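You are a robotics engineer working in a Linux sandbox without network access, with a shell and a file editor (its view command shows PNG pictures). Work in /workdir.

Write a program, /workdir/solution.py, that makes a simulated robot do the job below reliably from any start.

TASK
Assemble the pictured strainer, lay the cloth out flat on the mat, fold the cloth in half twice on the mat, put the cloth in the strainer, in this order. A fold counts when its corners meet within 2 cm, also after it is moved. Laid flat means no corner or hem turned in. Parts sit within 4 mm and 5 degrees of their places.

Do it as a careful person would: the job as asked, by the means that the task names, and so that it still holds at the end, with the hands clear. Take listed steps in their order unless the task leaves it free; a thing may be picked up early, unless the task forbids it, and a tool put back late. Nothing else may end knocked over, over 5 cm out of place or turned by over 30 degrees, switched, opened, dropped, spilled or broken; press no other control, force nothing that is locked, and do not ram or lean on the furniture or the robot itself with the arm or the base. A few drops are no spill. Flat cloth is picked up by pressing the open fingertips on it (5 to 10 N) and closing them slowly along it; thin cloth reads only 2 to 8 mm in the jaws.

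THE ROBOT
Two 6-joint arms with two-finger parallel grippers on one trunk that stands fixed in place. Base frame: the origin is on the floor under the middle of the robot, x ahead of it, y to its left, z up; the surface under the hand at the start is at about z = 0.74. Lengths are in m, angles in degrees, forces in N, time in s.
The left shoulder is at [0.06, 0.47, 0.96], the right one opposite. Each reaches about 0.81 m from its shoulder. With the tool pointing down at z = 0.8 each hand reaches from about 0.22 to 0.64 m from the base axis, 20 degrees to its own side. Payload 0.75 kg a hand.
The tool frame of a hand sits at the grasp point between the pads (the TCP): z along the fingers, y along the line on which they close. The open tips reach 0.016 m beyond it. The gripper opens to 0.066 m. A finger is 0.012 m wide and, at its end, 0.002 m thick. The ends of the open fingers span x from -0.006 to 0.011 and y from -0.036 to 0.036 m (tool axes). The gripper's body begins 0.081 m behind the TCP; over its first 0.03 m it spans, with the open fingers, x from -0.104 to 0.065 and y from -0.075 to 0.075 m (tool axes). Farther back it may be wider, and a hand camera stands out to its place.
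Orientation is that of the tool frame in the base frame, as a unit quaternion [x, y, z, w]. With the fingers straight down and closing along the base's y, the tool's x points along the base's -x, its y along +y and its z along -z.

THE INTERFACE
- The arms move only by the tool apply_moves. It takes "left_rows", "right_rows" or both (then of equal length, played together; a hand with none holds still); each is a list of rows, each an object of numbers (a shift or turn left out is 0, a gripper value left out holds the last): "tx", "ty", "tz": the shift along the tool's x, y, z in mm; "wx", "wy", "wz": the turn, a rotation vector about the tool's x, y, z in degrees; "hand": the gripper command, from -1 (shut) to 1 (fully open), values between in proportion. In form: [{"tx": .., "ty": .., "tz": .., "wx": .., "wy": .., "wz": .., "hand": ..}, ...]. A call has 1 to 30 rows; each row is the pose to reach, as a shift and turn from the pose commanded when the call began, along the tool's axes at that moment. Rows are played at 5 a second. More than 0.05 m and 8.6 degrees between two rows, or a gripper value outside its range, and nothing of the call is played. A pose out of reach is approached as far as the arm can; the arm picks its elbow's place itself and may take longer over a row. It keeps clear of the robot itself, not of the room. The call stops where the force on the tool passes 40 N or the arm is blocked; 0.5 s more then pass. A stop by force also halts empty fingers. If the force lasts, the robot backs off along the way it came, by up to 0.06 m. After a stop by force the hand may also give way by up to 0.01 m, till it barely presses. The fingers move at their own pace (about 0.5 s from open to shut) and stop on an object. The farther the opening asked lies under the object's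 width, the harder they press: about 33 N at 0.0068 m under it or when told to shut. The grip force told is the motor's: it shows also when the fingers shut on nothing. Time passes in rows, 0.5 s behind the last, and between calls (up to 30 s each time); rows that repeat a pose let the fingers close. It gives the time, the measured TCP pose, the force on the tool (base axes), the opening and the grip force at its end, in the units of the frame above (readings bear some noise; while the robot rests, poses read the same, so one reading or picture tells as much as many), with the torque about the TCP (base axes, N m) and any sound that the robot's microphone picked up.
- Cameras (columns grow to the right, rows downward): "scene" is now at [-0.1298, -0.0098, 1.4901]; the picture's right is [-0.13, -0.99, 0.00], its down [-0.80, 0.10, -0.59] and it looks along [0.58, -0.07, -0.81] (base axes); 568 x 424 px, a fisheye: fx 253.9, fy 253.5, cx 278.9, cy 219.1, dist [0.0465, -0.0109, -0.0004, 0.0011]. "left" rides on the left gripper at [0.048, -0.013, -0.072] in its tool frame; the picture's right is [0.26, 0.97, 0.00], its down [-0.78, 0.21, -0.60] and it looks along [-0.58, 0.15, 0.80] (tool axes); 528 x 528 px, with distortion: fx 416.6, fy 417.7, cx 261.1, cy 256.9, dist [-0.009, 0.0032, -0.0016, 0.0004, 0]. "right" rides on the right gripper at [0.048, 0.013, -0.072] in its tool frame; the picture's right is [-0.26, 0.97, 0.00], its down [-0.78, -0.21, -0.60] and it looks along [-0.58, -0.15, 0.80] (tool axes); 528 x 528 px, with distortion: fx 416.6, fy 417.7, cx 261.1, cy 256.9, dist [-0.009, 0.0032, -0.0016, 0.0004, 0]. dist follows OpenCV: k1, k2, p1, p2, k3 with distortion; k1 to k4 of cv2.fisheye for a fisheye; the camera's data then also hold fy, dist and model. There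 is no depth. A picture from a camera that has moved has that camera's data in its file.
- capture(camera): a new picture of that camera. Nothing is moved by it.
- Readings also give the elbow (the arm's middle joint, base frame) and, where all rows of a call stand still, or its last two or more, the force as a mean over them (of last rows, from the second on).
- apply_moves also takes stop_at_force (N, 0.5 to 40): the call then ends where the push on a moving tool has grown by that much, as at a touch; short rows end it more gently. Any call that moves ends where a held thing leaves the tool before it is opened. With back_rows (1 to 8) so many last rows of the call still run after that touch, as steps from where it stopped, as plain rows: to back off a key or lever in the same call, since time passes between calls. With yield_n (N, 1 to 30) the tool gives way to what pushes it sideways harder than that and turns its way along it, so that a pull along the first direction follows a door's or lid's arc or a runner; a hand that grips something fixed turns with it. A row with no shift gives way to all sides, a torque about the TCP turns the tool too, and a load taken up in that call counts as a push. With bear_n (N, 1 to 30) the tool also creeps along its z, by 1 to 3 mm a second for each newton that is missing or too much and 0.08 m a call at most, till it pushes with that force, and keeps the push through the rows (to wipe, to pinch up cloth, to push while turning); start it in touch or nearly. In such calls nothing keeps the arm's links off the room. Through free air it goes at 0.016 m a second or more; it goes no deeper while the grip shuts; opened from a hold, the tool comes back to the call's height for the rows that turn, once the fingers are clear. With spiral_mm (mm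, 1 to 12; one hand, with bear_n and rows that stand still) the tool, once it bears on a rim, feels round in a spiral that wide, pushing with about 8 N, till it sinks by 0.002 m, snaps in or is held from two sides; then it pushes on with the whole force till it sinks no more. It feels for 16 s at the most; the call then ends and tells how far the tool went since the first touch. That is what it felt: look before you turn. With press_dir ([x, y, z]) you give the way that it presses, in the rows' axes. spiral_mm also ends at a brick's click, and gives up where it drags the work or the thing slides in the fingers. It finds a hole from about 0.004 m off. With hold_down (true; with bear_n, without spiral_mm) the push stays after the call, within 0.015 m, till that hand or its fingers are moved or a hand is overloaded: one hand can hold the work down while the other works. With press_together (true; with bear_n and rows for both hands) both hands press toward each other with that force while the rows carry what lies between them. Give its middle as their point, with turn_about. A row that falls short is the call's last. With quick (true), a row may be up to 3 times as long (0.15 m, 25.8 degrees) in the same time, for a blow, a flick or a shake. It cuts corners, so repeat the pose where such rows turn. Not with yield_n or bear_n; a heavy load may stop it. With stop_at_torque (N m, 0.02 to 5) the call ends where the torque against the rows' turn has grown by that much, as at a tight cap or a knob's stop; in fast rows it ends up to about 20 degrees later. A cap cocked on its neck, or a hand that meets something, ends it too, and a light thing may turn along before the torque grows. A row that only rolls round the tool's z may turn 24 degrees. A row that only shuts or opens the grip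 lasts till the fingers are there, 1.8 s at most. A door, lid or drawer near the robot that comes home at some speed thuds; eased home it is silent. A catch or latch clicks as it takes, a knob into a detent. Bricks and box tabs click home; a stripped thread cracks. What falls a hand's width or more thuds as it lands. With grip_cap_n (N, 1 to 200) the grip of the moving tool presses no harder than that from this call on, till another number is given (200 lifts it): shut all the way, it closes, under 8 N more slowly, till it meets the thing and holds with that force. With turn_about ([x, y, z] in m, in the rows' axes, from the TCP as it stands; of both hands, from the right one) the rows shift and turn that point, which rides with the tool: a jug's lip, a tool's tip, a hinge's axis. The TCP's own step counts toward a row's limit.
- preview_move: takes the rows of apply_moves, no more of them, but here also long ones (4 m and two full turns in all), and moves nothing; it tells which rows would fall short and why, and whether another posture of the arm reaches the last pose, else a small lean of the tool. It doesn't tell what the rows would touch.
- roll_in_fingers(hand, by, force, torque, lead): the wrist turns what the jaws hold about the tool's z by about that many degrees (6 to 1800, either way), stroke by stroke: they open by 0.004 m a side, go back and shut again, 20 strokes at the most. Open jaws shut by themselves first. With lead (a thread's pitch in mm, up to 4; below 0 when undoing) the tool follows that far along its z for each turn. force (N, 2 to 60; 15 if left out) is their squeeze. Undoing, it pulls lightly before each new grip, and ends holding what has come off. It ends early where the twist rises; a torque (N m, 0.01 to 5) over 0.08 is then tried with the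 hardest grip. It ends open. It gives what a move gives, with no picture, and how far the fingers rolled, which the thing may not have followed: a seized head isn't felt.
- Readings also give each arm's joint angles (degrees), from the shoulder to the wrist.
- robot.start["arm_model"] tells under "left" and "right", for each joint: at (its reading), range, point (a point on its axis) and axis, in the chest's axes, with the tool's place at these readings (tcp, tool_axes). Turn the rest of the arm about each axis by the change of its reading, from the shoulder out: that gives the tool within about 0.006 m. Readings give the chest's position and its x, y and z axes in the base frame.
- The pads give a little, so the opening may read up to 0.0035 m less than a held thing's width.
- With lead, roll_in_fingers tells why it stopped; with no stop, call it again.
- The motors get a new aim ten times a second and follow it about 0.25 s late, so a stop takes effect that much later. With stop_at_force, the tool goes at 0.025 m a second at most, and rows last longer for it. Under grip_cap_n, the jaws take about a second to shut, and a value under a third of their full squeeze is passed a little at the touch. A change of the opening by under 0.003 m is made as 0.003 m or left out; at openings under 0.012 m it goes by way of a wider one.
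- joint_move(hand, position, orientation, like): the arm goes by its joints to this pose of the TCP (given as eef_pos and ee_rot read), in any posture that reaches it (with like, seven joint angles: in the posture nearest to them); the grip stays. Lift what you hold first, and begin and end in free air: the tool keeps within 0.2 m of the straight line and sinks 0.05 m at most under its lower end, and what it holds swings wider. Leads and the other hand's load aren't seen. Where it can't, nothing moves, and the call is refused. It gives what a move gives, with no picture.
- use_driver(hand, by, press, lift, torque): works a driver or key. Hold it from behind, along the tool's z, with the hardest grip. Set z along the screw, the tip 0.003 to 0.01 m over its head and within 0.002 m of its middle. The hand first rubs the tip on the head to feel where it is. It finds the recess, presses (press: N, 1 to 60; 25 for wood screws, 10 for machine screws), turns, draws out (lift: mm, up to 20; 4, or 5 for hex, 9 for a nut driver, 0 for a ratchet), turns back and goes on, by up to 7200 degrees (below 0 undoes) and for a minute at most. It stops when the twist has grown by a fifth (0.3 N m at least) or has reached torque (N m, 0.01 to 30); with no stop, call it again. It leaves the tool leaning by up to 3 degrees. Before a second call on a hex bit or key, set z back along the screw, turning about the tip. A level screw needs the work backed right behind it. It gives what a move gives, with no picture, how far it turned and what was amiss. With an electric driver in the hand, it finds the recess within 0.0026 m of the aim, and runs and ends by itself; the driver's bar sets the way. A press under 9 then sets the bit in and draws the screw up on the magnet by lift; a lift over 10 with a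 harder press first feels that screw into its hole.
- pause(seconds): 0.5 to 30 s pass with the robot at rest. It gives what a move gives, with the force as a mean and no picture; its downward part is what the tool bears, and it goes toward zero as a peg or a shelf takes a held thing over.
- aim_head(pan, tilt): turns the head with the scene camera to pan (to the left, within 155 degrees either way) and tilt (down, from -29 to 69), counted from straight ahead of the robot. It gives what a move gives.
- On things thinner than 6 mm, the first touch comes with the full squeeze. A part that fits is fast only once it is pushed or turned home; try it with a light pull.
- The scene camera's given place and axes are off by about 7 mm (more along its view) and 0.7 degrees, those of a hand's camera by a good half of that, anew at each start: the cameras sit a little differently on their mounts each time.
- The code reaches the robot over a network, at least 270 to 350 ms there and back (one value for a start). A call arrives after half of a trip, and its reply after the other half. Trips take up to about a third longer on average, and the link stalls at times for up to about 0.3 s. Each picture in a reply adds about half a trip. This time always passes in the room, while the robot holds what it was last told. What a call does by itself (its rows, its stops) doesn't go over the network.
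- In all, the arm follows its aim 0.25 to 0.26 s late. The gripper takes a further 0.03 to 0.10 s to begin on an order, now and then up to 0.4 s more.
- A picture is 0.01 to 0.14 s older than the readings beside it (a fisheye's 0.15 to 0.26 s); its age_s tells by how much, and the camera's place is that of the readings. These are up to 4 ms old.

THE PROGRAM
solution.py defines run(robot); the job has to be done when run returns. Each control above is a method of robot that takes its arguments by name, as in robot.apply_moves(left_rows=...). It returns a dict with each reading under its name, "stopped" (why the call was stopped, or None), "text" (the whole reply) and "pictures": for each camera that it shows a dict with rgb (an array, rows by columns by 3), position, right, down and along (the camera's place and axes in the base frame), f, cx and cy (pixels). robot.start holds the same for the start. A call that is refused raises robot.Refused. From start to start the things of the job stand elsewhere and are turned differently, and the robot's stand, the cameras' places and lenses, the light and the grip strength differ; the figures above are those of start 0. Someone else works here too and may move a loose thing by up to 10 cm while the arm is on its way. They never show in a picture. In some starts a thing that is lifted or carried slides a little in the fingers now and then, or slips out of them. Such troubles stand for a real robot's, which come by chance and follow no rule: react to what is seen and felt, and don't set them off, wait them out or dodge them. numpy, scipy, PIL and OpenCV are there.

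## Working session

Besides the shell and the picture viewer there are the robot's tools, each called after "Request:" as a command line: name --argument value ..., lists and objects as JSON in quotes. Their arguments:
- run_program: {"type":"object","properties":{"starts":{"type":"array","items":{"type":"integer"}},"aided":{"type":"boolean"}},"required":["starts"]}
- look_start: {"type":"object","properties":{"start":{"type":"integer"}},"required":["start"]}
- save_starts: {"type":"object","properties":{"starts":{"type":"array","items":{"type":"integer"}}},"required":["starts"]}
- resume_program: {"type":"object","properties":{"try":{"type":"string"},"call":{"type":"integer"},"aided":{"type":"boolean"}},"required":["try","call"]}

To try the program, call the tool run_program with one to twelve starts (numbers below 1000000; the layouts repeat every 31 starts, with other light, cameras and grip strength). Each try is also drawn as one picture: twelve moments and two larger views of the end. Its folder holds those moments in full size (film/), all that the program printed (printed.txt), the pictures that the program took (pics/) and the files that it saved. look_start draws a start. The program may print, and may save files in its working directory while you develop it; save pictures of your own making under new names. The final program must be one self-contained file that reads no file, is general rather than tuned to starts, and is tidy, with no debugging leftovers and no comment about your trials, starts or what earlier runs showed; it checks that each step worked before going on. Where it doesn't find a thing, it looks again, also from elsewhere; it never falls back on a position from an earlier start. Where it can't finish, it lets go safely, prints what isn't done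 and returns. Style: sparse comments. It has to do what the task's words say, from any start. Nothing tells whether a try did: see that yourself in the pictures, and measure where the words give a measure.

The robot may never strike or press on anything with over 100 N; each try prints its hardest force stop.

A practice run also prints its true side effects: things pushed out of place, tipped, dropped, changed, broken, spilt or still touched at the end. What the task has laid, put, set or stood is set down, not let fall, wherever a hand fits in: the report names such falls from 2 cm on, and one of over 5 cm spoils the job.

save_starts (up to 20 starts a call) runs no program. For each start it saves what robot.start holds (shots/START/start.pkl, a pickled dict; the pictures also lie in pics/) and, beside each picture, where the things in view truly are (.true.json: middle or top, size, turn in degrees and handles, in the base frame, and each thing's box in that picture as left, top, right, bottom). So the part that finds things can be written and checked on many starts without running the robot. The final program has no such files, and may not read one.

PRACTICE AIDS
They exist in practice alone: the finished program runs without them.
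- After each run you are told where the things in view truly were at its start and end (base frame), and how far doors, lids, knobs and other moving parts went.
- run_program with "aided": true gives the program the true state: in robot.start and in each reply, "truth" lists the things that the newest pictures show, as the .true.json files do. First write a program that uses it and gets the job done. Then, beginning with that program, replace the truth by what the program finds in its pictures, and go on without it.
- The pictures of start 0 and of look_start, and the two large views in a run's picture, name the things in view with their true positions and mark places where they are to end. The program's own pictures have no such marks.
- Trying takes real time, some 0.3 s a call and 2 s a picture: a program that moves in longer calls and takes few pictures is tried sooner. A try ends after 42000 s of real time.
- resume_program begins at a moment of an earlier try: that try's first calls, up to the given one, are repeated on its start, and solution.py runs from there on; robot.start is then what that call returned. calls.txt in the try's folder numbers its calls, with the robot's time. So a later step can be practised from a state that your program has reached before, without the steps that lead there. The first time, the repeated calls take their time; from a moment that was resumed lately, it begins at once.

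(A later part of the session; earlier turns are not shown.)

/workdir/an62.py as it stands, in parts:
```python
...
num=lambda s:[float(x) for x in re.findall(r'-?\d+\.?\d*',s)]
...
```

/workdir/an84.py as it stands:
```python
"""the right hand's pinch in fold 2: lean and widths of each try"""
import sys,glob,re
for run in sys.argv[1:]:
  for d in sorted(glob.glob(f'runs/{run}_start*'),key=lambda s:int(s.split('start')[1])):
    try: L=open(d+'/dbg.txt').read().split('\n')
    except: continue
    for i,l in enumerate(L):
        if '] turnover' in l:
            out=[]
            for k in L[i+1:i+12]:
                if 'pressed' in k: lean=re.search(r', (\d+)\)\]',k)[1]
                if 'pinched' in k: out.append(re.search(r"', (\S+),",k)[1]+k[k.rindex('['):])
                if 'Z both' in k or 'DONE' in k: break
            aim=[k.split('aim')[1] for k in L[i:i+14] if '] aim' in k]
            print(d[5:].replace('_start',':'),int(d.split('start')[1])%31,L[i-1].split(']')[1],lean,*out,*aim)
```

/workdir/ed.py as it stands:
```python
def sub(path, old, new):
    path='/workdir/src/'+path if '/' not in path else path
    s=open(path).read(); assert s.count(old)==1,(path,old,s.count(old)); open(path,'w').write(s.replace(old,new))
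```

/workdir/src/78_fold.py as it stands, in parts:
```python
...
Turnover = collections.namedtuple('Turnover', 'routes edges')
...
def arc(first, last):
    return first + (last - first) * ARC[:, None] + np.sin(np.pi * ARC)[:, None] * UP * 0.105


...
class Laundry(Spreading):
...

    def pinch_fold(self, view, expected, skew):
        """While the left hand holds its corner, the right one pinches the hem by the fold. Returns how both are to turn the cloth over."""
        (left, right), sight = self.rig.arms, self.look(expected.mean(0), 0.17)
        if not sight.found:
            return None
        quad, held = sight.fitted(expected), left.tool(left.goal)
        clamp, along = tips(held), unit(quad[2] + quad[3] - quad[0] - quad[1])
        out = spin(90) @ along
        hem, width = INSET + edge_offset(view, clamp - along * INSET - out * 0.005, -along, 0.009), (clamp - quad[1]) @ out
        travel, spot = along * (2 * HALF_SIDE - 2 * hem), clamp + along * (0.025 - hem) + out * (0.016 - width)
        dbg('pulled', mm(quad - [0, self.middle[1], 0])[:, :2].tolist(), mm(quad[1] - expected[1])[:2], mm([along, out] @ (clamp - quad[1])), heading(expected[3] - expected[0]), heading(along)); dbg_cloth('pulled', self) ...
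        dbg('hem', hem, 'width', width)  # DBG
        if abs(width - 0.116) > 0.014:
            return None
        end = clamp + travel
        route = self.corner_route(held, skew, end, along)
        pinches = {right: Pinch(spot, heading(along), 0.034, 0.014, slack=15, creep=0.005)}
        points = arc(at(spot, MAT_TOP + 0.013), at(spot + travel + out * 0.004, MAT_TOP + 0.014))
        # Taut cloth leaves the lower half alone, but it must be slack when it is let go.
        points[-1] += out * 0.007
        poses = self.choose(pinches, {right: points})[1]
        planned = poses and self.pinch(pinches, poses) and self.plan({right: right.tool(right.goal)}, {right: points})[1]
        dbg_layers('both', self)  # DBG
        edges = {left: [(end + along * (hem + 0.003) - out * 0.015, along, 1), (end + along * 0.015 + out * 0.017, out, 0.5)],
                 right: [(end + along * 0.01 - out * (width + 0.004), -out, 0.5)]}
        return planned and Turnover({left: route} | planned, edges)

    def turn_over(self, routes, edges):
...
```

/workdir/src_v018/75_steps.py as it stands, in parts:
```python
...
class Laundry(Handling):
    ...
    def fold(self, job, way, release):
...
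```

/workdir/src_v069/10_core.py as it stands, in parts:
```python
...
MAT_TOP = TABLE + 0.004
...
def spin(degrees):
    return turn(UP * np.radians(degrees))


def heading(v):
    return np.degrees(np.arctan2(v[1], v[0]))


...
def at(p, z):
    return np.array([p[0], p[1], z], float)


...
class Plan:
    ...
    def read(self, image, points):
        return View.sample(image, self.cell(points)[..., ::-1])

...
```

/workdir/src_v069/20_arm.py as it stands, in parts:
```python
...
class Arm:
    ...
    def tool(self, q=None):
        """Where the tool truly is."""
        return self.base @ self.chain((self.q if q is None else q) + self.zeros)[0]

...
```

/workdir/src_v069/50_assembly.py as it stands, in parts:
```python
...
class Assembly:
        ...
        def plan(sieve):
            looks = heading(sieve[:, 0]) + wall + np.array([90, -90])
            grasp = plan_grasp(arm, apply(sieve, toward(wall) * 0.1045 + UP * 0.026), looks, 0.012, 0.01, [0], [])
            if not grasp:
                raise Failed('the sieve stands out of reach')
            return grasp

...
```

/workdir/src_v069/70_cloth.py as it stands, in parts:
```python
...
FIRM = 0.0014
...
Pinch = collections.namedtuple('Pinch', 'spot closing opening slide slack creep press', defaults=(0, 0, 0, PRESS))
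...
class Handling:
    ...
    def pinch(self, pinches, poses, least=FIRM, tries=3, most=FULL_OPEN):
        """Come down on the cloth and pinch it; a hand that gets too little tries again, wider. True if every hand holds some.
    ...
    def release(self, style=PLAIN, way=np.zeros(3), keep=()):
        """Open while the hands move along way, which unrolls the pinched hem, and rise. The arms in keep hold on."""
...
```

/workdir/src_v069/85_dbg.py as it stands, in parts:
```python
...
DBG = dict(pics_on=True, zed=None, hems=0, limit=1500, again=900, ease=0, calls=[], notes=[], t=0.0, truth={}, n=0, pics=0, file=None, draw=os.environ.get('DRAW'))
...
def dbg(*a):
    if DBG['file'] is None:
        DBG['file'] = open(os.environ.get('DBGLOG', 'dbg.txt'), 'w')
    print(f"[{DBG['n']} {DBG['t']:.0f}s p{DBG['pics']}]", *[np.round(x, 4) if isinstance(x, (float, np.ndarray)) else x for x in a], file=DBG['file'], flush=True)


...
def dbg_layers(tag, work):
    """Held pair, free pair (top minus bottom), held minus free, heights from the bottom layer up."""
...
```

```bash
cd /workdir && cat src/75_spread.py && cat dd.sh && ls
```

```text
# ---------------------------------------------------------------- laying the cloth flat

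AWAY = toward(0)
# Where the fingertips meet, along the hem and inward from a corner, and their opening.
HEM_GRIPS = [(0.014, 0.011, 0.032), (0.014, 0.016, 0.04)]
ONE_LAYER = 0.0033


def corner_pinch(corner, along, grip, straight=False):
    """A pinch across that hem of the corner which runs most nearly along the given way; also the hem's direction."""
    inset, depth, opening = grip
    side = np.sign(np.cross(along, corner.inward)[2]) or 1
    hem = along if straight else spin(-45 * side) @ corner.inward
    inward = spin(90 * side) @ hem
    return Pinch(corner.place + hem * inset + inward * depth, heading(inward), opening, slack=45, creep=0.006), hem


def tip_pinch(corner, top_layer):
    """A pinch across the corner's tip; a narrow one takes only the top layer."""
    depth, opening = (0.02, 0.026) if top_layer else (0.015, 0.042)
    return Pinch(corner.place + corner.inward * depth, heading(corner.inward) + 90, opening, slack=45)


def second_pinches(sight, held, doubled):
    """Costs and pinches on a corner next to the held one or, unless the cloth lies doubled, on a hem by the farthest."""
    farthest = norm(sight.outline - held).max()
    for corner in sight.corners:
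        distance = norm(corner.place - held)
        if doubled:
            if 0.17 < distance < 0.29:
                yield corner.doubt, tip_pinch(corner, True)
        elif distance > max(farthest - 0.015, SIDE):
            for hem in sight.legs(corner):
                length = min(norm(hem - corner.place), 0.11)
                spot = corner.place + unit(hem - corner.place) * max(length - 0.02, 0.02)
                inward = sight.inward(spot, 0.015)
                yield (corner.doubt + abs(corner.angle - 90) / 30 + 3 - 30 * length,
                       Pinch(spot + inward * 0.011, heading(inward), 0.032, slack=30, creep=0.006))
        elif distance > 0.19:
            yield 2 * corner.doubt - 1, corner_pinch(corner, unit(held - corner.place), HEM_GRIPS[0])[0]


def is_square(sight, area, side, stray, blunt=1):
    """Whether the footprint is a square of at least that area and side, from whose sides and corners the outline strays no farther."""
    if sight.area < area:
        return False
    _, sides, strays = sight.rectangle()
    dbg('square?', sight.area, np.round(sides * 1000), strays, [round(sight.gap(p) * 1000) for p in sight.quad()])  # DBG
    return sides.min() > side and strays < stray and max(map(sight.gap, sight.quad())) < blunt


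class Spreading(Handling):
    def __init__(self, rig, mat, sieve):
        super().__init__(rig, mat, sieve)
        # The flat cloth's place: on the mat, and as far as it allows in both arms' reach.
        self.place = self.middle + [-0.012, np.clip(-0.4 * self.middle[1], -0.02, 0.01), 0]
        self.aloft = at([0.45, self.place[1] + 0.015], 1.01)
        # Pinched corners stay curled up. Once the cloth has been turned over, the near ones curl down, as the folds need them.
        self.turnings = 0

    def over_edge(self, end, length, low):
        """A landing that draws the hanging cloth up over the table's near edge, which unrolls its hem."""
        marks = (0.02, length + 0.04), (-0.08, length + 0.025), (-0.08, low), (0.01, low)
        return [at([self.middle[0] - MAT_HALF + x, end[1]], TABLE + z) for x, z in marks] + [end]

    def lay(self, routes, way, style, keep=()):
        """Follow the routes, which go that way and down to the mat, and let go there."""
        if not self.carry(routes, step=0.018, lean=np.cross(-way, UP) * style.lean):
            return False
        self.release(style, way, keep)
        return True

    def line(self, middle, width):
        return {arm: middle + [0, arm.side * width / 2, 0] for arm in self.rig.arms}

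    def through(self, points):
        return self.carry({arm: [p] for arm, p in points.items()})

    def stretch(self, width):
        """Part the hands over the mat till the cloth just holds them back; returns how far apart they are then, or None if it is lost."""
        rig, lags = self.rig, []
        for wanted in np.arange(min(width, 0.39) - 0.012, 0.4, 0.012):
            if not self.through(self.line(self.aloft, wanted)):
                return None
            width = tips(rig.left.tool())[1] - tips(rig.right.tool())[1]
            lags.append(wanted - width)
            if len(lags) > 2 and lags[-1] > min(np.min(lags[1:]), 0.003) + 0.0045:
                break
        dbg('stretched', width, dbg_widths(self)); dbg_cloth('taut', self)  # DBG
        return width - 0.002

    def laying_path(self, width, gathered):
        length = min(SIDE - gathered, SIDE ** 2 / (width + 0.025))
        end = self.place + [length - SIDE / 2, max(0, self.middle[1] - 0.145 + width / 2 - self.place[1]), 0.008]
        return self.over_edge(end, length, length - 0.035)

    def lay_out(self, width, gathered, style, keep=()):
        """Lay the cloth that hangs between the hands down."""
        if width is None:
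            return False
        first, *path = [self.line(p, width) for p in self.laying_path(width, gathered)]
        if not self.through(first):
            return False
        self.rig.rest(0.8)
        dbg_cloth('curtain', self); dbg(dbg_widths(self))  # DBG
        return self.lay({arm: [points[arm] for points in path] for arm in self.rig.arms}, AWAY, style, keep)

    # ------------------------------------------------------------ from a heap

    def take_corner(self, corners, top_layer):
        """Pinch the first corner in reach, with the left hand if it gets there. Returns the arm that holds it."""
        for arm, corner in itertools.product(self.rig.arms, corners):
            pinches = {arm: tip_pinch(corner, top_layer)}
            cost, poses = self.choose(pinches)
            if cost < 8:
                dbg('CORNER', arm.name, corner.place, corner.doubt, 'off', dbg_off(self, corner.place), cost, top_layer)  # DBG
                return arm if self.pinch(pinches, poses, tries=2, most=ONE_LAYER if top_layer else FULL_OPEN) else None
        raise Failed('no corner of the cloth is in reach')

    def hang(self, arm, point, roll):
        """Lift the held cloth clear of the table and bring it to point, with the wrist at that angle."""
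        T = arm.tool(arm.goal)
        here, inward = tips(T), unit(at(point - tips(T), 0))
        swing = arm.bearing(point) + roll - arm.bearing(here) - wrap(heading(-upright(T)[1][:, 0]) - arm.bearing(here))
        self.rig.park(self.rig.other(arm))
        route = [here + inward * 0.03 + UP * 0.11, at(here + inward * 0.11, 1.09), point]
        return self.carry({arm: route}, {arm: np.array([0, 0.6, 1]) * swing})

    def trail(self):
        """The left hand hangs the cloth over the mat and draws it down along it. Returns the sight of it."""
        rig, start = self.rig, np.array([0.42, min(self.middle[1], -0.01), 1.13])
        if self.hang(rig.left, start, -30):
            rig.rest(1)
            if self.carry({rig.left: [start + [0, 0.02, -0.04], at(start + [0, 0.36, 0], MAT_TOP + 0.02)]}, step=0.02):
                return self.look(start + [-0.02, 0.1, 0], 0.17)

    def take_second(self, sight, doubled):
        """The right hand pinches the likeliest of the second pinches that it reaches."""
        rig = self.rig
        dbg_cloth('kite', self); dbg('area', sight.area)  # DBG
        for cost, pinch in sorted(second_pinches(sight, self.held_at()[rig.left], doubled), key=lambda option: option[0]):
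            dbg('tip', cost, pinch.spot[:2], 'off', dbg_off(self, pinch.spot), norm(pinch.spot - self.held_at()[rig.left]))  # DBG
            poses = self.choose({rig.right: pinch})[1]
            if poses:
                return self.pinch({rig.right: pinch}, poses, tries=2 + doubled, most=ONE_LAYER if doubled else FULL_OPEN)
        return False

    def take_up(self):
        """Lift the cloth with both hands and stretch it in front of the robot; returns how far apart they are, or None."""
        points = self.held_at()
        apart = points[self.rig.left] - points[self.rig.right]
        width = min(norm(apart) - 0.01, 0.39)
        routes = {arm: [points[arm] + UP * 0.05, p] for arm, p in self.line(self.aloft, width - 0.012).items()}
        return self.stretch(width) if self.carry(routes, dict.fromkeys(routes, [0, wrap(90 - heading(apart))])) else None

    def open_out(self, corners, top_layer):
        """Hang the cloth from a corner, take it with the other hand as well, and lay it out.

        While it comes down doubled, the left hand holds on and the right one changes to a corner next to the held one.
        """
        rig, arm = self.rig, self.take_corner(corners, top_layer)
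        if arm is rig.right:
            return (self.hang(arm, np.array([0.36, self.middle[1] - 0.06, 1.1]), 0)
                    and self.carry({arm: [at([0.34, 0.13], MAT_TOP + 0.02)]}, step=0.02))
        sight = arm and self.trail()
        for doubled in (False, True, True):
            if not (sight and sight.found and self.take_second(sight, doubled) and self.lay_out(self.take_up(), 0.02, LOW, [rig.left])):
                return False
            sight = self.look(self.place - AWAY * 0.02, 0.17)
            if sight.area > 0.7:
                break
        self.release(LOW)
        return True

    # ------------------------------------------------------------ by two corners

    def pair_job(self, sight, a, b, grip):
        """The cost of lifting the cloth by the corners a (left hand) and b and laying it on the mat, and a function that does so."""
        rig, along, straight = self.rig, unit(b.place - a.place), sight.off_hem(a, b) < 0.04
        (left, left_hem), (right, right_hem) = corner_pinch(a, along, grip, straight), corner_pinch(b, -along, grip, straight)
        pinches, middle, apart = {rig.left: left, rig.right: right}, (left.spot + right.spot) / 2, left.spot - right.spot
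        swing, gathered = wrap(90 - heading(apart)), grip[1] + grip[2] / 2
        width = np.clip(norm(b.place - a.place), 0.262, 0.272) - 2 * grip[0] + 0.003
        inward = unit(sight.points.mean(0) - middle)
        near = (spin(swing) @ inward)[0] > 0
        path = self.laying_path(width, gathered)
        lifts = [middle + inward * 0.01 + UP * 0.04, at(middle + inward * 0.04, 0.87), at(middle * 0.6 + path[0] * 0.4, 0.96),
                 at(middle * 0.3 + path[0] * 0.7, 1.02)]
        shares = np.array([0, 0, 0.5] + [1] * (len(path) + 1))
        slack = max(min(norm(apart), width) - 0.017, 0.15)
        widths = [norm(apart) - 0.004] + [slack] * 3 + [width] * len(path)
        routes = {arm: [p + spin(swing * s) @ unit(apart) * arm.side * w / 2 for p, s, w in zip(lifts + path, shares, widths)] for arm in rig.arms}
        turns = {arm: (swing + wrap(heading(-apart) - heading(hem))) * shares for arm, hem in zip(rig.arms, (left_hem, -right_hem))}
        cost, poses = self.choose(pinches, routes, turns)

        def job():
            self.turnings = self.turnings + 1 if near and sight.area > 0.6 else 0
            return (self.pinch(pinches, poses) and self.carry(part(routes, 0, 1)) and self.carry(part(routes, 1, 4), part(turns, 1, 4))
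                    and self.lay_out(width if straight else self.stretch(slack + 0.01), gathered, PLAIN if near else LOW))

        dbg('hem', cost, [dbg_off(self, c.place) for c in (a, b)], [dbg_ids(self, c.place)[0] for c in (a, b)], straight, 'near' if near else 'far')  # DBG
        return cost + abs(swing) / 60 + 3 * (not near), job

    def lay_by_corners(self, sight, pairs, grip):
        best = np.inf, None
        for doubt, a, b in pairs:
            for left, right in ((a, b), (b, a)):
                if doubt + 1 < best[0] and left.place[1] > right.place[1] - 0.08:
                    cost, job = self.pair_job(sight, left, right, grip)
                    best = min(best, (doubt + cost / 3, job), key=lambda option: option[0])
        if best[1] is None:
            raise Failed('no two corners of the cloth are in reach')
        return best[1]()

    # ------------------------------------------------------------ truing

    def square_up(self, sight, diagonal):
        """Press the corners of a diagonal down, and stretch it if it is the shorter one."""
        quad = sight.quad()
        lengths = norm(quad[:2] - quad[2:])
        near, far, beside = sight.rectangle()[0][diagonal], quad[diagonal + 2], quad[1 - diagonal]
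        short = (lengths[1 - diagonal] - lengths[diagonal]) / 2
        pull, outward = short + 0.007 if short > 0.003 else 0, unit(near - far)
        dbg('diagonal', diagonal, short, pull)  # DBG
        hem = beside + unit(far - beside) * min(norm(far - beside) - 0.004, SIDE) + unit(quad[3 - diagonal] - far) * 0.011
        pulling = Pinch(near + outward * (pull - 0.016), heading(outward), 0, pull, slack=90, press=4)
        holding = Pinch(hem, heading(unit(far - beside) - outward), 0, slack=90, press=5)
        puller, holder = self.rig.arms[::1 - 2 * diagonal]
        with contextlib.suppress(Failed):
            return self.smooth({puller: pulling, holder: holding}, 0.005)
        self.smooth_singly(holding, 0.005)
        return self.smooth({puller: pulling, holder: holding._replace(spot=hem - unit(far - beside) * 0.03)}, 0.005)

    def draw_on_mat(self, sight):
        """Draw the flat cloth to its place by the two corners that lead."""
        quad = sight.quad()
        middle = quad.mean(0)
        leading = sorted(sorted(quad, key=lambda p: (middle - p) @ (self.place - middle))[:2], key=lambda p: -p[1])
        spots = {arm: p + unit(middle - p) * 0.05 for arm, p in zip(self.rig.arms, leading)}
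        swing = -wrap(heading(quad[3] + quad[2] - quad[1] - quad[0]), 90)
        return self.draw(spots, np.linspace(middle, self.place, 4), np.linspace(0, swing, 4))

    def on_mat(self, sight):
        dbg('on mat', square_distance(self.mat, sight.quad()).max() - MAT_HALF)  # DBG
        return square_distance(self.mat, sight.quad()).max() < MAT_HALF + 0.006

    def true_up(self, sight):
        """Bring a cloth that lies nearly flat onto the mat, press its corners down and make it square. Returns the new sight."""
        pressed = False
        for _ in range(5):
            quad = sight.quad()
            lengths = norm(quad[:2] - quad[2:])
            if not self.on_mat(sight) and self.attempt(self.draw_on_mat, sight):
                pass
            elif pressed and np.ptp(lengths) < 0.006:
                break
            else:
                for diagonal in np.argsort(-lengths)[int(pressed):]:
                    self.attempt(self.square_up, sight, diagonal)
                pressed = True
            sight = self.find(sight.middle)
            dbg_cloth('SQUARED', self)  # DBG
            if not is_square(sight, 0.97, 0.245, 0.022):
                break
        return sight

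    def spread(self, sight, loose=None):
        """Lay the cloth flat on the mat, and return the sight of it. A folded cloth is first taken by the corner nearest to loose."""
        pair_tries = fruitless = truings = 0
        self.turnings = 0
        for rounds in range(24):
            dbg_cloth('STATE', self); dbg('area', sight.area)  # DBG
            if (self.turnings or rounds > 15) and is_square(sight, 0.99, 0.25, 0.019):
                sight, ease, truings = self.true_up(sight), min(truings, 3) / 3, truings + 1
                if is_square(sight, 1.02 - 0.025 * ease, 0.262 - 0.006 * ease, 0.012 + 0.002 * ease, 0.0075 + 0.002 * ease) and self.on_mat(sight):
                    return sight
            pairs = [pair for pair in sight.pairs() if pair[0] < (9 if sight.area > 0.7 else 7)][:3]
            if loose is None and pairs and sight.area > 0.33 and abs(sight.middle[1]) < 0.25 and pair_tries < np.interp(sight.area, [0.69, 0.7, 0.95, 1], [2, 8, 8, 16]):
                done = self.attempt(self.lay_by_corners, sight, pairs, HEM_GRIPS[pair_tries // 2 % 2])
                pair_tries += 1 if done else 2
            else:
                skip = fruitless % max(1, min(3, len(sight.corners)))
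                corners = sight.corners[skip:] + sight.corners[:skip] if loose is None else sorted(sight.corners, key=lambda c: norm(c.place - loose))
                done = self.attempt(self.open_out, corners, loose is not None)
                pair_tries, fruitless, loose, self.turnings = 0, fruitless + 1, None, 0
            sight = self.find(self.place if done else sight.middle)
            fruitless *= sight.area < 0.62
        raise Failed('the cloth could not be laid flat')
python3 build.py src/90_main.py && (timeout 570 python3 dry8.py -0.05 0 "$@" > /tmp/d1.txt 2>&1 & DBGLOG=/tmp/dbg2.txt timeout 570 python3 dry8.py 0.05 0.1 "$@" > /tmp/d2.txt 2>&1; wait; cat /tmp/d1.txt /tmp/d2.txt | cut -c1-170)
QUEUE
an1.py
an10.py
an11.py
an12.py
an13.py
an14.py
an15.py
an16.py
an17.py
an18.py
an19.py
an2.py
an20.py
an21.py
an22.py
an23.py
an24.py
an25.py
an26.py
an27.py
an28.py
an29.py
an3.py
an30.py
an31.py
an32.py
an4.py
an40.py
an41.py
an42.py
an43.py
an44.py
an45.py
an46.py
an47.py
an48.py
an49.py
an5.py
an50.py
an51.py
an52.py
an53.py
an54.py
an55.py
an56.py
an57.py
an58.py
an59.py
an6.py
an60.py
an61.py
an62.py
an63.py
an64.py
an65.py
an66.py
an67.py
an68.py
an7.py
an70.py
an71.py
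an72.py
an73.py
an74.py
an75.py
an76.py
an77.py
an78.py
an79.py
an8.py
an80.py
an81.py
an82.py
an83.py
an84.py
an85.py
an86.py
an87.py
an88.py
an89.py
an9.py
ba.py
bb.sh
build.py
calls.py
cv1.py
dd.sh
draw
dry.py
dry10.py
dry11.py
dry12.py
dry13.py
dry2.py
dry3.py
dry4.py
dry5.py
dry6.py
dry7.py
dry8.py
dry9.py
ds.py
ds2.py
ed.py
exp
fit1.py
fit2.py
fl.sh
geo.py
held
kin.py
lg.sh
lint.py
mkset.py
mont.py
passes.pkl
pics
pl.py
pp.py
pq.py
pv.py
replay.py
rr.sh
runs
set
shots
show_truth.py
snap.py
solution.py
sp.py
src
src_v008
src_v009
src_v018
src_v019
src_v020
src_v022
src_v023
src_v024
src_v025
src_v026
src_v033
src_v034
src_v036
src_v037
src_v039
src_v041
src_v043
src_v053
src_v055
src_v056
src_v058
src_v059
src_v060
src_v061
src_v062
src_v065
src_v069
start0
state
sumr.py
sv.py
t1.py
t10.py
t11.py
t12.py
t2.py
t3.py
t4.py
t5.py
t6.py
t7.py
t8.py
t9.py
t_rails.py
v
x_base.py
zc.py
```

```bash
cd /workdir && diff src_v065/78_fold.py src_v069/78_fold.py | cut -c1-220; cat an88.py; python3 an88.py 065 069 | cut -c1-200
```

```text
69c69
<         return np.abs(short - 0.1375).max() < 0.0095 + ease and np.abs(long - 0.277).max() < 0.016 + ease and stray < 0.0155 + ease
---
>         return np.abs(short - 0.1385).max() < 0.0095 + ease and np.abs(long - 0.277).max() < 0.016 + ease and stray < 0.0155 + ease
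208c208,209
<         ends = [near + unit(far - near) * min(norm(far - near) / 2, HALF_SIDE) for near, far in (quad[[0, 3]], quad[[1, 2]])]
---
>         # The lower half gets a little more, which it loses when its corner is clamped.
>         ends = [near + unit(far - near) * (min(norm(far - near) / 2, HALF_SIDE) + more) for near, far, more in zip(quad[:2], quad[:1:-1], (0.003, 0.001))]
273c274
<         end = clamp + travel - out * 0.004
---
>         end = clamp + travel
276c277
<         points = arc(at(spot, MAT_TOP + 0.013), at(spot + travel, MAT_TOP + 0.014))
---
>         points = arc(at(spot, MAT_TOP + 0.013), at(spot + travel + out * 0.004, MAT_TOP + 0.014))
282,283c283,284
<         edges = {left: [(end + along * (hem + 0.003) - out * 0.011, along, 1), (end + along * 0.015 + out * 0.023, out, 0.5)],
<                  right: [(end + along * 0.01 - out * (width - 0.002), -out, 0.5)]}
---
>         edges = {left: [(end + along * (hem + 0.003) - out * 0.015, along, 1), (end + along * 0.015 + out * 0.017, out, 0.5)],
>                  right: [(end + along * 0.01 - out * (width + 0.004), -out, 0.5)]}
"""fold 2, stage by stage: layers 2,3,4 relative to layer 1 (along, out)"""
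import sys,glob,numpy as np,re
from an62 import layers,rot,num
np.set_printoptions(suppress=True,precision=0,linewidth=250,formatter={'float':lambda x:'%3.0f'%x})
def Z(l):
    m=re.search(r'held (.*) free (.*) h-f (.*) h (.*) z (.*) most (\d+)',l)
    hd,fr,hf,h,z=[np.array(num(m[k])) for k in range(1,6)]
    c=np.array([-fr/2,fr/2,hf+hd/2,hf-hd/2]); c[:,:2]+=h-hf[:2]; return c,z,int(m[6])
for run in sys.argv[1:]:
  for d in sorted(glob.glob(f'runs/{run}_start*'),key=lambda s:int(s.split('start')[1])):
    L=open(d+'/dbg.txt').read().split('\n')
    for t in [i for i,l in enumerate(L) if 'Z both' in l]:
        H=num([l for l in L[:t] if '] pulled [' in l][-1])[-1]; R=rot(H)
        w=[l for l in L[:t] if '] hem 0.0' in l and 'width' in l][-1].split(']')[1]
        P=L[t:]; aim=[l for l in P if '] aim' in l]
        if not aim: continue
        out=[d[5:].replace('_start',':'),'H%3d'%H,np.array(num(w))*1000,np.array(num(aim[0].split('aim')[1]))]
        c0=Z(P[0])[0]@R.T; f0=c0[:2].mean(0)
        S=[[l for l in P if 'Z '+k in l] for k in ('hover','over','released','seen')]
        for l in [S[0][0],S[1][0],S[2][0],S[3][min(1,len(S[3])-1)]]:
            c=Z(l)[0]@R.T; f=c[:2].mean(0); out+=['|','f%3.0f'%(f-f0)[1],(c[2:]-f)[:,0],(c[2:]-f)[:,1]]
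        print(*out)
065:169 H-28 [ 27 114] [ -5  -2   3] | f -2 [-11  -0] [ -2 -15] | f -3 [-13  -3] [ -4 -14] | f -2 [ -8   4] [  3 -12] | f  0 [ -5   4] [  1 -12]
065:188 H-29 [ 27 107] [  0   6   8] | f -2 [-29 -14] [ -5 -13] | f -1 [-27 -11] [ -3  -7] | f  1 [ -7 -12] [  1 -17] | f -8 [ -5   4] [  0 -15]
065:190 H-27 [ 29 112] [ -1  -7   6] | f -1 [-24 -20] [  1  -2] | f -3 [-20 -16] [ -1  -4] | f -3 [ -8  -9] [  3  -5] | f-15 [ -6  -7] [  3  -7]
065:191 H-13 [ 30 114] [ -4  -2   2] | f -0 [-14  -7] [ -9 -13] | f  0 [ -8  -0] [-11 -14] | f  1 [ -4   3] [ -2 -11] | f -8 [ -3   4] [  2 -10]
065:195 H-19 [ 32 118] [  0  -4   5] | f -2 [-42 -20] [-17  -4] | f -1 [-31  -7] [-16  -8] | f  0 [-31  -4] [ -8  -0] | f  1 [-31  -4] [ -8   0]
065:218 H-33 [ 28 116] [ -2  -6   4] | f -3 [-24 -16] [  5  -0] | f -3 [-22 -14] [  4   1] | f -2 [-11   0] [  9   3] | f -7 [ -8   1] [ 10   5]
069:192 H-15 [ 28 114] [-15 -15 -15] | f -2 [-19  -1] [ 30  29] | f  1 [-23  -5] [ 31  28] | f  1 [  8  12] [ 36  26] | f -2 [  9  15] [ 41  31]
069:193 H-12 [ 28 116] [ -6  -2   4] | f -1 [-27 -27] [  3  -2] | f -1 [-19 -20] [  2  -2] | f -2 [ -7  -8] [  9   6] | f -2 [ -7  -9] [ 10   7]
069:194 H-11 [ 28 117] [ -6  -6   8] | f -1 [-22 -16] [  8   4] | f  2 [ -9  -5] [  1  -4] | f  3 [ -6  -2] [ 11   8] | f  0 [ -3  -2] [ 11  10]
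069:196 H-13 [ 30 114] [ -2   2   4] | f  0 [-21 -16] [  0  -9] | f -2 [-13  -8] [  7  -4] | f -3 [ -6  -7] [ 12  -1] | f -7 [ -7  -5] [ 17   9]
069:197 H-26 [ 30 118] [  1  -4   8] | f -2 [-24 -17] [  9   4] | f -3 [-17 -12] [  7   1] | f -1 [ -6  -3] [ 13   9] | f -3 [ -6  -3] [ 13   9]
069:199 H-27 [ 29 114] [ -2  -2   2] | f -1 [-20 -16] [ -1   5] | f -0 [-22 -18] [ -2   4] | f -0 [ -9  -4] [  3   4] | f -7 [ -8  -4] [  3   8]
069:200 H-24 [ 29 120] [ -4 -15  14] | f -1 [-17 -15] [ 20  14] | f -5 [-17 -14] [ 13   8] | f -0 [ -4   3] [ 14   8] | f -4 [ -1   3] [ 18  16]
```

```bash
cd /workdir && python3 an84.py 060 061 062 065 069 | cut -c1-200; cat an89.py
```

```text
060:124 0  pulled open 0.51 top 0.774 [[596, 126, 7 4 0.0061[34]
060:126 2  pulled open 0.5 top 0.769 [[352, 201, 13 24 0.0[34] 0.0036[46]
060:127 3  pulled open 0.51 top 0.767 [[326, 199, 15 4 0.0041[34]
060:128 4  pulled open 0.51 top 0.765 [[344, 203, 17 19 0.0[34] 0.0072[46]
060:129 5  pulled open 0.51 top 0.77 [[322, 200, 24 4 0.0054[34]
060:130 6  pulled open 0.5 top 0.772 [[601, 124, 1 4 0.0029[34]
060:132 8  pulled open 0.51 top 0.77 [[323, 195, 26 4 0.002[34]
060:133 9  pulled open 0.51 top 0.77 [[344, 202, 18 7 0.0016[34]
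060:136 12  pulled open 0.51 top 0.768 [[601, 75, 8 19 0.0034[34]
061:155 0  hem 0.029 width 0.1154 4 0.003[34]  [array([-1.5]), array([4.])]
061:156 1  hem 0.0275 width 0.1106 43 0.0066[34]  [array([1.5]), array([6.])]
061:157 2  hem 0.0245 width 0.1135 24 0.0022[34]  [array([-1.]), array([14.])]
061:159 4  hem 0.032 width 0.1129 19 0.0042[34]  [array([-3.]), array([11.5])]
061:160 5  hem 0.0325 width 0.1168 4 0.0025[34]  [array([-4.5]), array([3.])]
061:164 9  hem 0.028 width 0.1195 4 0.0061[34]  [array([-2.]), array([2.])]
061:166 11  hem 0.0315 width 0.1134 19 0.0088[34]  [array([-5.]), array([7.])]
062:161 6  hem 0.032 width 0.1119 7 0.0034[34]  [1.  3.  1.5]
062:162 7  hem 0.0235 width 0.1142 4 0.0015[34]  [-10.5   1.5  -1.5]
062:162 7  hem 0.0315 width 0.1176 4 0.0049[34]  [-7.  -1.5  0.5]
062:165 10  hem 0.0245 width 0.1178 4 0.0[34] 0.0039[46]  [-6.5 -7.5 -1.5]
062:165 10  hem 0.03 width 0.1148 4 0.0042[34]  [-7.5 -6.5  0. ]
062:167 12  hem 0.031 width 0.1145 19 0.0074[34]  [-1.5 -5.5  6. ]
062:168 13  hem 0.0245 width 0.1111 24 0.0055[34]  [-2.   4.5 -1. ]
062:168 13  hem 0.0305 width 0.1058 24 0.002[34]  [2.  5.  1.5]
062:170 15  hem 0.03 width 0.1221 4 0.0023[34]  [  2.  -15.    2.5]
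062:170 15  hem 0.032 width 0.1176 7 0.0047[34]  [-4.  -2.5  1.5]
062:187 1  hem 0.023 width 0.1125 40 0.0[34] 0.0[46] 0.0045[58]  [-14. -15. -15.]
065:169 14  hem 0.027 width 0.1145 19 0.0028[34]  [-5.  -1.5  3. ]
065:188 2  hem 0.027 width 0.1068 24 0.0016[34]  [0.  5.5 7.5]
065:190 4  hem 0.029 width 0.1124 19 0.0031[34]  [-1. -7.  6.]
065:191 5  hem 0.03 width 0.114 8 0.0055[34]  [-3.5 -2.5  2. ]
065:195 9  hem 0.0315 width 0.1179 4 0.0067[34]  [ 0.  -3.5  5. ]
065:218 1  hem 0.0275 width 0.1165 40 0.0035[34]  [-2.5 -6.5  3.5]
069:192 6  hem 0.0285 width 0.1145 7 0.0[34] 0.0026[46]  [-15. -15. -15.]
069:193 7  hem 0.028 width 0.1164 4 0.0068[34]  [-6.  -2.   3.5]
069:194 8  hem 0.028 width 0.1174 4 0.004[34]  [-5.5 -6.   8.5]
069:196 10  hem 0.0305 width 0.1141 7 0.0035[34]  [-2.   2.5  3.5]
069:197 11  hem 0.03 width 0.1176 19 0.0048[34]  [ 1.  -4.5  7.5]
069:199 13  hem 0.029 width 0.114 24 0.0057[34]  [-2.  -2.5  2. ]
069:200 14  hem 0.029 width 0.1201 19 0.0[34] 0.004[46]  [ -3.5 -15.   14.5]
"""rectified crops: an89.py cols half mode RUN...  (mode: pulled | packet | end)"""
import sv,sys,re,glob,cv2,numpy as np
m=sv.m; m.dbg=lambda *a:None; m.dbg_sight=lambda s:None
cols,half,mode=int(sys.argv[1]),float(sys.argv[2]),sys.argv[3]; ims=[]
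for run in sys.argv[4:]:
  for d in sorted(glob.glob(f'runs/{run}*' if 'start' in run else f'runs/{run}_start*')):
    try: L=open(d+'/dbg.txt').read().split('\n'); mat,get,S=sv.load(d[5:])
    except Exception as e: continue
    for t in [i for i,l in enumerate(L) if ('Z hung' if mode=='end' else 'Z both') in l]:
        Z=[l for l in L[t:] if 'Z seen' in l]
        if mode!='pulled' and len(Z)<2: continue
        p=int(re.search(r' p(\d+)\]',L[t] if mode=='pulled' else Z[0] if mode=='first' else Z[1])[1]); i,vs,centre,c=[s for s in S if s[0]==p][-1]
        views=[get(j) for j in vs]; s=m.Sight(views,centre,mat); q=s.quad()
        plan=m.Plan(m.at(q[:2].mean(0)+[0.03,0,0] if mode=='pulled' else q.mean(0),centre[2]+0.004),half,half,half/200); im=sv.mosaic(views[::-1],plan)
        if c is not None:
            for x in c: cv2.circle(im,tuple(int(v) for v in np.round(plan.cell(x))[::-1]),2,(255,0,0),-1)
        im=np.ascontiguousarray(im[::-1,::-1]); cv2.putText(im,d[5:].replace('_start',':')+f' p{p}',(4,18),0,0.6,(255,255,0),2)
        cv2.line(im,(10,390),(10+int(0.02/plan.step),390),(0,0,0),3); ims.append(im)
while len(ims)%cols: ims.append(ims[0]*0)
cv2.imwrite('v/a.png',np.vstack([np.hstack(ims[i:i+cols]) for i in range(0,len(ims),cols)]))
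```

```bash
cd /workdir && cat > an90.py <<'E'
import sys,glob,re,numpy as np
from an62 import num
for run in sys.argv[1:]:
  for d in sorted(glob.glob(f'runs/{run}_start*'),key=lambda s:int(s.split('start')[1])):
    L=open(d+'/dbg.txt').read().split('\n')
    for t in [i for i,l in enumerate(L) if '] pulled [' in l]:
        v=num(L[t].split('pulled')[1]); P=L[t:t+14]
        h=[l for l in P if '] hem 0.0' in l]
        pr=[l for l in P if '] pressed' in l]; pi=[l for l in P if '] pinched' in l]
        if not h or not pr: continue
        hem=num(h[0].split('hem')[1])[0]*1000
        print(d[5:].replace('_start',':'),'corner along %.0f hem %.0f d %.0f'%(v[10],hem,v[10]-hem),'H %.0f'%v[-1], pr[0].split('right')[1].replace('array','')[:110], '|', pi[0].split('right')[1].replace('array','')[:50])
E
python3 an90.py 061 062 065 069 | tr -s ' ' | cut -c1-230
```

```text
061:155 corner along 33 hem 29 d 4 H -15 ', ([ 1.4, 2.4, 2.4, 0.6, -0.3, 0.3]), [-1.0, 0.1, 8.1], ([-0.3, -1. , -0.1]), 4)] | ', 0.003, ([0.8, 0.2, 2.1]))] [34]
061:156 corner along 15 hem 28 d -12 H -37 ', ([-1.4, 0.8, 4.2, 0. , -0. , 0.2]), [-0.2, -3.5, 7.0], ([-0.3, -0.7, -0.7]), 43)] | ', 0.0066, ([ 2. , -0.1, 4.3]))] [34]
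061:157 corner along 12 hem 24 d -12 H -27 ', ([-0.3, 0.1, 2.5, 0. , 0. , 0.2]), [-1.4, -4.0, 6.6], ([-0.4, -0.8, -0.4]), 24)] | ', 0.0022, ([-1.8, 1.3, 2.5]))] [34]
061:159 corner along 28 hem 32 d -4 H -26 ', ([-0.1, 0.4, 3.7, 0.4, -0.2, 0.5]), [-0.2, 0.1, 5.7], ([-0.4, -0.8, -0.3]), 19)] | ', 0.0042, ([ 2.6, -1.8, 3.9]))] [34]
061:160 corner along 34 hem 32 d 2 H -12 ', ([ 0.7, 2.1, 2. , 0.5, -0.1, -0. ]), [0.7, 1.9, 5.9], ([-0.2, -1. , -0.1]), 4)] | ', 0.0025, ([-0.2, 0.4, 2.1]))] [34]
061:164 corner along 30 hem 28 d 2 H -21 ', ([ 1.4, 2.1, 0.8, 0.6, -0.5, 0.2]), [-0.7, 2.5, 7.3], ([-0.4, -0.9, -0.1]), 4)] | ', 0.0061, ([1.9, 0.4, 0.5]))] [34]
061:166 corner along 15 hem 32 d -16 H -28 ', ([ 0.5, 1.8, 3. , 0.4, -0.3, 0.2]), [0.3, 4.7, 10.4], ([-0.4, -0.8, -0.3]), 19)] | ', 0.0088, ([-2.6, 2. , 3. ]))] [34]
062:161 corner along 30 hem 32 d -2 H -15 ', ([ 1.6, 0.7, 1.5, 0.2, -0.1, 0.1]), [-1.1, -3.4, 8.4], ([-0.3, -1. , -0.1]), 7)] | ', 0.0034, ([1.1, 0.8, 1.8]))] [34]
062:162 corner along 33 hem 24 d 9 H -13 ', ([ 2.2, 1.2, 2.3, 0.3, -0.3, -0. ]), [-0.8, -0.2, 7.8], ([-0.2, -1. , -0.1]), 4)] | ', 0.0015, ([0.2, 1.5, 2.3]))] [34]
062:162 corner along 35 hem 32 d 4 H -13 ', ([ 1.6, 0.9, 2. , 0.1, -0.4, 0.3]), [-2.2, -1.9, 7.9], ([-0.2, -1. , -0.1]), 4)] | ', 0.0049, ([1. , 1.3, 2. ]))] [34]
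062:165 corner along 31 hem 24 d 7 H -12 ', ([ 3. , 2.1, 2.3, 0.6, -0.5, 0. ]), [-0.3, 0.4, 3.3], ([-0.2, -1. , -0.1]), 4)] | ', 0.0, ([ 3.8, -1.4, 2.1]))] [34]
062:165 corner along 34 hem 30 d 4 H -12 ', ([ 2.3, 1. , 1.8, 0.3, -0.5, 0.2]), [0.0, -0.6, 2.5], ([-0.2, -1. , -0.1]), 4)] | ', 0.0042, ([3.9, 0. , 1.9]))] [34]
062:167 corner along 11 hem 31 d -20 H -29 ', ([ 2.2, 1.2, 1.8, 0.2, -0.2, -0. ]), [-2.8, -4.2, 8.1], ([-0.5, -0.8, -0.3]), 19)] | ', 0.0074, ([2.3, 0.4, 1.7]))] [34]
062:168 corner along 13 hem 24 d -12 H -28 ', ([ 0.9, 0.2, 3.4, -0. , -0.2, 0.2]), [-2.1, -4.0, 7.6], ([-0.4, -0.8, -0.4]), 24)] | ', 0.0055, ([-2. , 1.2, 3.5]))] [34]
062:168 corner along 13 hem 30 d -18 H -29 ', ([-0.4, 0.2, 3.8, 0.1, 0.2, -0.2]), [-2.6, -4.3, 5.8], ([-0.4, -0.8, -0.4]), 24)] | ', 0.002, ([0.5, 0.5, 4.4]))] [34]
062:170 corner along 33 hem 30 d 3 H -19 ', ([ 1.5, 1.1, 0.7, 0.2, -0.2, 0.3]), [-2.8, -2.6, 9.2], ([-0.3, -0.9, -0.1]), 4)] | ', 0.0023, ([0.2, 0.8, 0.7]))] [34]
062:170 corner along 35 hem 32 d 3 H -21 ', ([ 0.7, 1. , 1.3, 0.1, 0. , -0.2]), [-1.4, -4.0, 5.3], ([-0.4, -0.9, -0.1]), 7)] | ', 0.0047, ([0.4, 0.6, 1.3]))] [34]
062:187 corner along 20 hem 23 d -2 H -34 ', ([0.3, 0.7, 3.3, 0.2, 0.2, 0.1]), [1.1, 1.0, 5.5], ([-0.2, -0.7, -0.6]), 40)] | ', 0.0, ([ 0.2, -0.5, 3.1]))] [34]
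065:169 corner along 28 hem 27 d 1 H -29 ', ([-0.3, 0.4, 2.7, -0. , -0.3, 0.2]), [-1.7, -1.5, 5.3], ([-0.4, -0.8, -0.3]), 19)] | ', 0.0028, ([-0.2, -0.6, 2.8]))] [34]
065:188 corner along 25 hem 27 d -2 H -30 ', ([-1. , 2.1, 3.1, 0.2, 0. , -0.2]), [-0.7, 0.4, 4.2], ([-0.5, -0.8, -0.4]), 24)] | ', 0.0016, ([3.8, 0.5, 5.2]))] [34]
065:190 corner along 30 hem 29 d 1 H -27 ', ([ 0.1, 0.5, 1.2, 0.2, -0.2, 0.1]), [-0.5, 3.1, 3.9], ([-0.4, -0.8, -0.3]), 19)] | ', 0.0031, ([ 1.8, -2.2, 1.9]))] [34]
065:191 corner along 31 hem 30 d 1 H -14 ', ([ 0.6, 1. , 2.1, 0.2, -0.1, 0. ]), [-2.0, -1.7, 9.2], ([-0.2, -1. , -0.1]), 8)] | ', 0.0055, ([-0.9, -0.3, 2.5]))] [34]
065:195 corner along 36 hem 32 d 4 H -19 ', ([ 0.9, 1.3, 0.9, 0.4, -0.4, 0.1]), [-0.1, 1.8, 5.8], ([-0.3, -0.9, -0.1]), 4)] | ', 0.0067, ([ 2.4, -1.5, 0.9]))] [34]
065:218 corner along -2 hem 28 d -29 H -34 ', ([-0.6, 0.7, 3.7, 0.2, -0.2, -0. ]), [0.6, -3.2, 7.8], ([-0.2, -0.7, -0.6]), 40)] | ', 0.0035, ([ 0.6, -1. , 3.9]))] [34]
069:192 corner along 28 hem 28 d -0 H -15 ', ([ 0.7, 1.6, 1.8, 0.3, -0.1, 0.1]), [-2.4, -2.3, 5.5], ([-0.3, -1. , -0.1]), 7)] | ', 0.0, ([0.3, 0.4, 1.9]))] [34]
069:193 corner along 33 hem 28 d 5 H -12 ', ([ 1.4, 0.8, 1.8, 0.2, -0.2, 0.3]), [-3.1, -2.2, 7.1], ([-0.2, -1. , -0.1]), 4)] | ', 0.0068, ([2.5, 0.2, 1.9]))] [34]
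069:194 corner along 30 hem 28 d 2 H -12 ', ([ 1.7, 1.7, 2.2, 0.6, -0.3, -0. ]), [0.4, -1.0, 6.6], ([-0.2, -1. , -0.1]), 4)] | ', 0.004, ([-0.2, 1.3, 2. ]))] [34]
069:196 corner along 34 hem 30 d 3 H -14 ', ([ 2.7, 2.6, 2.2, 0.7, -0.5, 0.4]), [-1.5, -1.1, 6.6], ([-0.2, -1. , -0.1]), 7)] | ', 0.0035, ([0.8, 1.5, 2.1]))] [34]
069:197 corner along 28 hem 30 d -2 H -27 ', ([-0.6, 0.9, 2.5, 0.2, -0.2, 0.3]), [-2.1, -2.1, 6.4], ([-0.4, -0.8, -0.3]), 19)] | ', 0.0048, ([ 0. , -0. , 2.6]))] [34]
069:199 corner along 30 hem 29 d 1 H -28 ', ([-0.3, -0.2, 3.3, 0.5, -0. , -0.1]), [-2.7, -4.7, 7.8], ([-0.4, -0.8, -0.4]), 24)] | ', 0.0057, ([-1.4, -0.3, 3.3]))] [34]
069:200 corner along 39 hem 29 d 10 H -24 ', ([0.5, 0.9, 3.8, 0.4, 0.1, 0. ]), [-0.4, -1.5, 7.6], ([-0.4, -0.9, -0.3]), 19)] | ', 0.0, ([-0.1, -0.6, 3.7]))] [34]
```

```bash
cd /workdir && python3 - <<'E'
from ed import sub
sub('78_fold.py', "def pinch_fold(self, view, expected, skew):\n        \"\"\"While the left hand holds its corner, the right one pinches the hem by the fold. Returns how both are to turn the cloth over.\"\"\"",
 "def pinch_fold(self, view, expected, skew, more):\n        \"\"\"While the left hand holds its corner, the right one pinches the hem by the fold, and so much more. Returns a Turnover or None.\"\"\"")
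sub('78_fold.py', """        pinches = {right: Pinch(spot, heading(along), 0.034, 0.014, slack=15, creep=0.005)}
        points = arc(at(spot, MAT_TOP + 0.013), at(spot + travel + out * 0.004, MAT_TOP + 0.014))
""", """        pinches = {right: Pinch(spot + along * more / 2, heading(along), 0.04 + more, 0.017, slack=15)}
        points = arc(at(pinches[right].spot, MAT_TOP + 0.013), at(spot + travel - along * (0.008 + more), MAT_TOP + 0.014))
""")
sub('78_fold.py', """        planned = poses and self.pinch(pinches, poses) and self.plan({right: right.tool(right.goal)}, {right: points})[1]
        dbg_layers('both', self)  # DBG
        edges = {left: [(end + along * (hem + 0.003) - out * 0.015, along, 1), (end + along * 0.015 + out * 0.017, out, 0.5)],
                 right: [(end + along * 0.01 - out * (width + 0.004), -out, 0.5)]}
        return planned and Turnover({left: route} | planned, edges)
""", """        taken = poses and self.pinch(pinches, poses, tries=1) and right.width > FIRM
        planned = taken and self.plan({right: right.tool(right.goal)}, {right: points})[1]
        if not planned:
            return self.release(keep=[left]) if poses else None
        dbg_layers('both', self)  # DBG
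        edges = {left: [(end + along * hem - out * 0.015, along, 1), (end + along * 0.015 + out * 0.02, out, 0.5)],
                 right: [(end + along * 0.01 - out * (width + 0.001), -out, 0.5)]}
        return Turnover({left: route} | planned, edges)
""")
sub('78_fold.py', """        with contextlib.suppress(Failed):
            turnover = self.pinch_fold(view, push.origin + push.shift + (quad - push.origin) @ spin(push.swing).T, skew)
""", """        expected = push.origin + push.shift + (quad - push.origin) @ spin(push.swing).T
        with contextlib.suppress(Failed):
            for more in (0, 0.006, 0.012):
                turnover = turnover or self.pinch_fold(view, expected, skew, more)
""")
E
grep -n "pinch_fold" dry*.py; sed -n 1,200p dry8.py
```

```text
from dry3 import *
import os
mys=[float(a) for a in sys.argv[1:] if a[-1].isdigit() and a[0] in '-0'] or (-0.05,0,0.05,0.1); names=[a for a in sys.argv[1:] if a[0].isalpha()]
m.edge_offset=lambda v,p,w,l:float(os.environ.get('HEM' if l<.01 else 'AIM',0))
for my in mys:
    w=setup(my); p=w.place; nxt=[None]; m.Sight=lambda *a,**k:nxt[0]
    def corner(k):
        def f():
            way=np.array([0,1.,0]); sd=np.cross(m.UP,way); tip=np.array([0.42,min(my,-.01)+k,0])
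            kite=made([q[:2] for q in(tip,tip+(way+sd)*.08,tip+way*.3,tip+(way-sd)*.08)])
            tri=made([(p[0]+.05,p[1]+.17),(p[0]-.15,p[1]+0.0),(p[0]+.05,p[1]-.17)]); flat=made(rect(p,.135,.135,2)); seq=iter([kite,kite,tri,flat,flat])
            m.Sight=lambda *a,**k:next(seq)
            w.look(np.array([0.6,my+0.33,0.74])); return w.open_out(made([(0.68,my+0.38),(0.58,my+0.39),(0.55,my+0.3),(0.57,my+0.25),(0.6,my+0.23),(0.66,my+0.27)]).corners,False)
        return f
    def hem(poly,k=0):
        s=made(poly); w.look(s.middle); return w.lay_by_corners(s,[q for q in s.pairs() if not k or (q[1].place+q[2].place)[0]*k>2*k*s.middle[0]+.1][:3],m.HEM_GRIPS[0])
    def sq(k):
        def f():
            q=np.array(rect(p,.135,.135,2)); q[2:,1]+=0.02*(1-2*k); w.look(p); return w.square_up(made(q),k)
        return f
    strip=p-m.AWAY*.03
    s0=made(rect(strip,.069,.137,1)); shift,swing=w.strip_errors(s0.quad()); c=strip+shift
    H=w.strip_heading
    s1=lambda d=(0,0,0),a=0:made(rect(c+d,.137,.069,H+a))
    pk=lambda c,a:made(rect(c,.069,.069,a)); c2=c+m.toward(H)*.06+m.toward(H+90)*.006; c3=w.packet_place
    def st(d,a):
        w.look(c3,.12); s=pk(c3+d,a); return w.lift_into_sieve(s,.003)
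    def two(d=(0,0,0),a=0,least=.002):
        w.look(c,.17); after=s1(np.array(d)+m.toward(H+90)*(.03-d[1]+.002*a)*.5,a-(.03-d[1]+.002*a)*260); m.Sight=lambda *a,**k:after; return w.fold_again(s1(d,a),least)
    steps=dict(corner=corner(0),tri=lambda:hem([(0.30,my+0.2),(0.30,my-0.12),(0.385,my-0.173),(0.53,my+0.057)]),far=lambda:hem(rect(p,.135,.135),1),near=lambda:hem(rect(p,.135,.135),-1),
        sq0=sq(0),sq1=sq(1),
        **{f'onmat_{i}':(lambda d=d:(w.look(p),w.draw_on_mat(made(rect(p+d,.136,.136,4))))[1]) for i,d in enumerate([(-.04,0,0),(0,.04,0),(0,-.04,0),(.04,0,0)])},
        one=lambda:(w.look(p),w.fold_once(made(rect(p,.136,.136,2)),strip))[1],
        turn=lambda:(w.look(strip,.17),w.turn_strip(s0))[1],
        turn_2=lambda:(w.look(strip,.17),w.turn_strip(made(rect(strip+[.012,.01,0],.069,.137,-4))))[1],
        turn_3=lambda:(w.look(strip,.17),w.turn_strip(made(rect(strip-[.012,.01,0],.069,.137,5))))[1],
        turn_b=lambda:(w.look(c,.17),w.turn_strip(s1((.012,0,0),6)))[1],
        two=two,
        two_l=lambda:two((.01,.016,0),4.5),two_r=lambda:two((-.01,-.016,0),-4.5),two_f=lambda:two((.015,-.005,0),-4.5),two_n=lambda:two((-.015,0.005,0),4.5),
        two_back=lambda:two(least=.004),
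        pat=lambda:(w.look(c2,.12),w.pat(pk(c2,H-8),2) and w.pat(pk(c2,H-8),3))[1],
        pat_t=lambda:(w.look(w.sieve[:3,3],.12),w.pat(pk(w.sieve[:3,3]-.015,5),1))[1],
        pat_v=lambda:all([w.rig.look_at(w.rig.right,w.sieve[:3,3]+[-.055,-.055,.016],y,0,.16,-.2) for y in (15,70)]),
        slide=lambda:(w.look(c2,.12),w.slide(c2,c3-c2,100-H))[1],slide_b=lambda:(w.look(c3,.12),w.slide(c3+[0,.03,0],np.array([0,-.03,0]),8))[1],
        stow=lambda:st([0,0,0],0),stow_l=lambda:st([0,.012,0],7),stow_r=lambda:st([0,-.012,0],-7),stow_f=lambda:st([.012,0,0],7),stow_n=lambda:st([-.012,0,0],-7),
        look=lambda:w.look(w.sieve[:3,3],.12) and True)
    for name,f in steps.items():
        if names and name not in names and name.split('_')[0] not in names: continue
        m.Sight=lambda *a,**k:None; TAUT[0]=0.33; rows[0]=0; worst.clear(); t=time.time(); m.dbg('=====',my,name)
        try: r=f()
        except m.Failed as e: r='FAILED '+str(e); m.dbg(traceback.format_exc()); w.rig.holding=[]
        if w.rig.holding: w.put_down()
        print(my,name,r if isinstance(r,(bool,str)) else '-','rows',rows[0],'cpu %.1f'%(time.time()-t),{k:round(float(v),3) for k,v in worst.items()},flush=True)
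```

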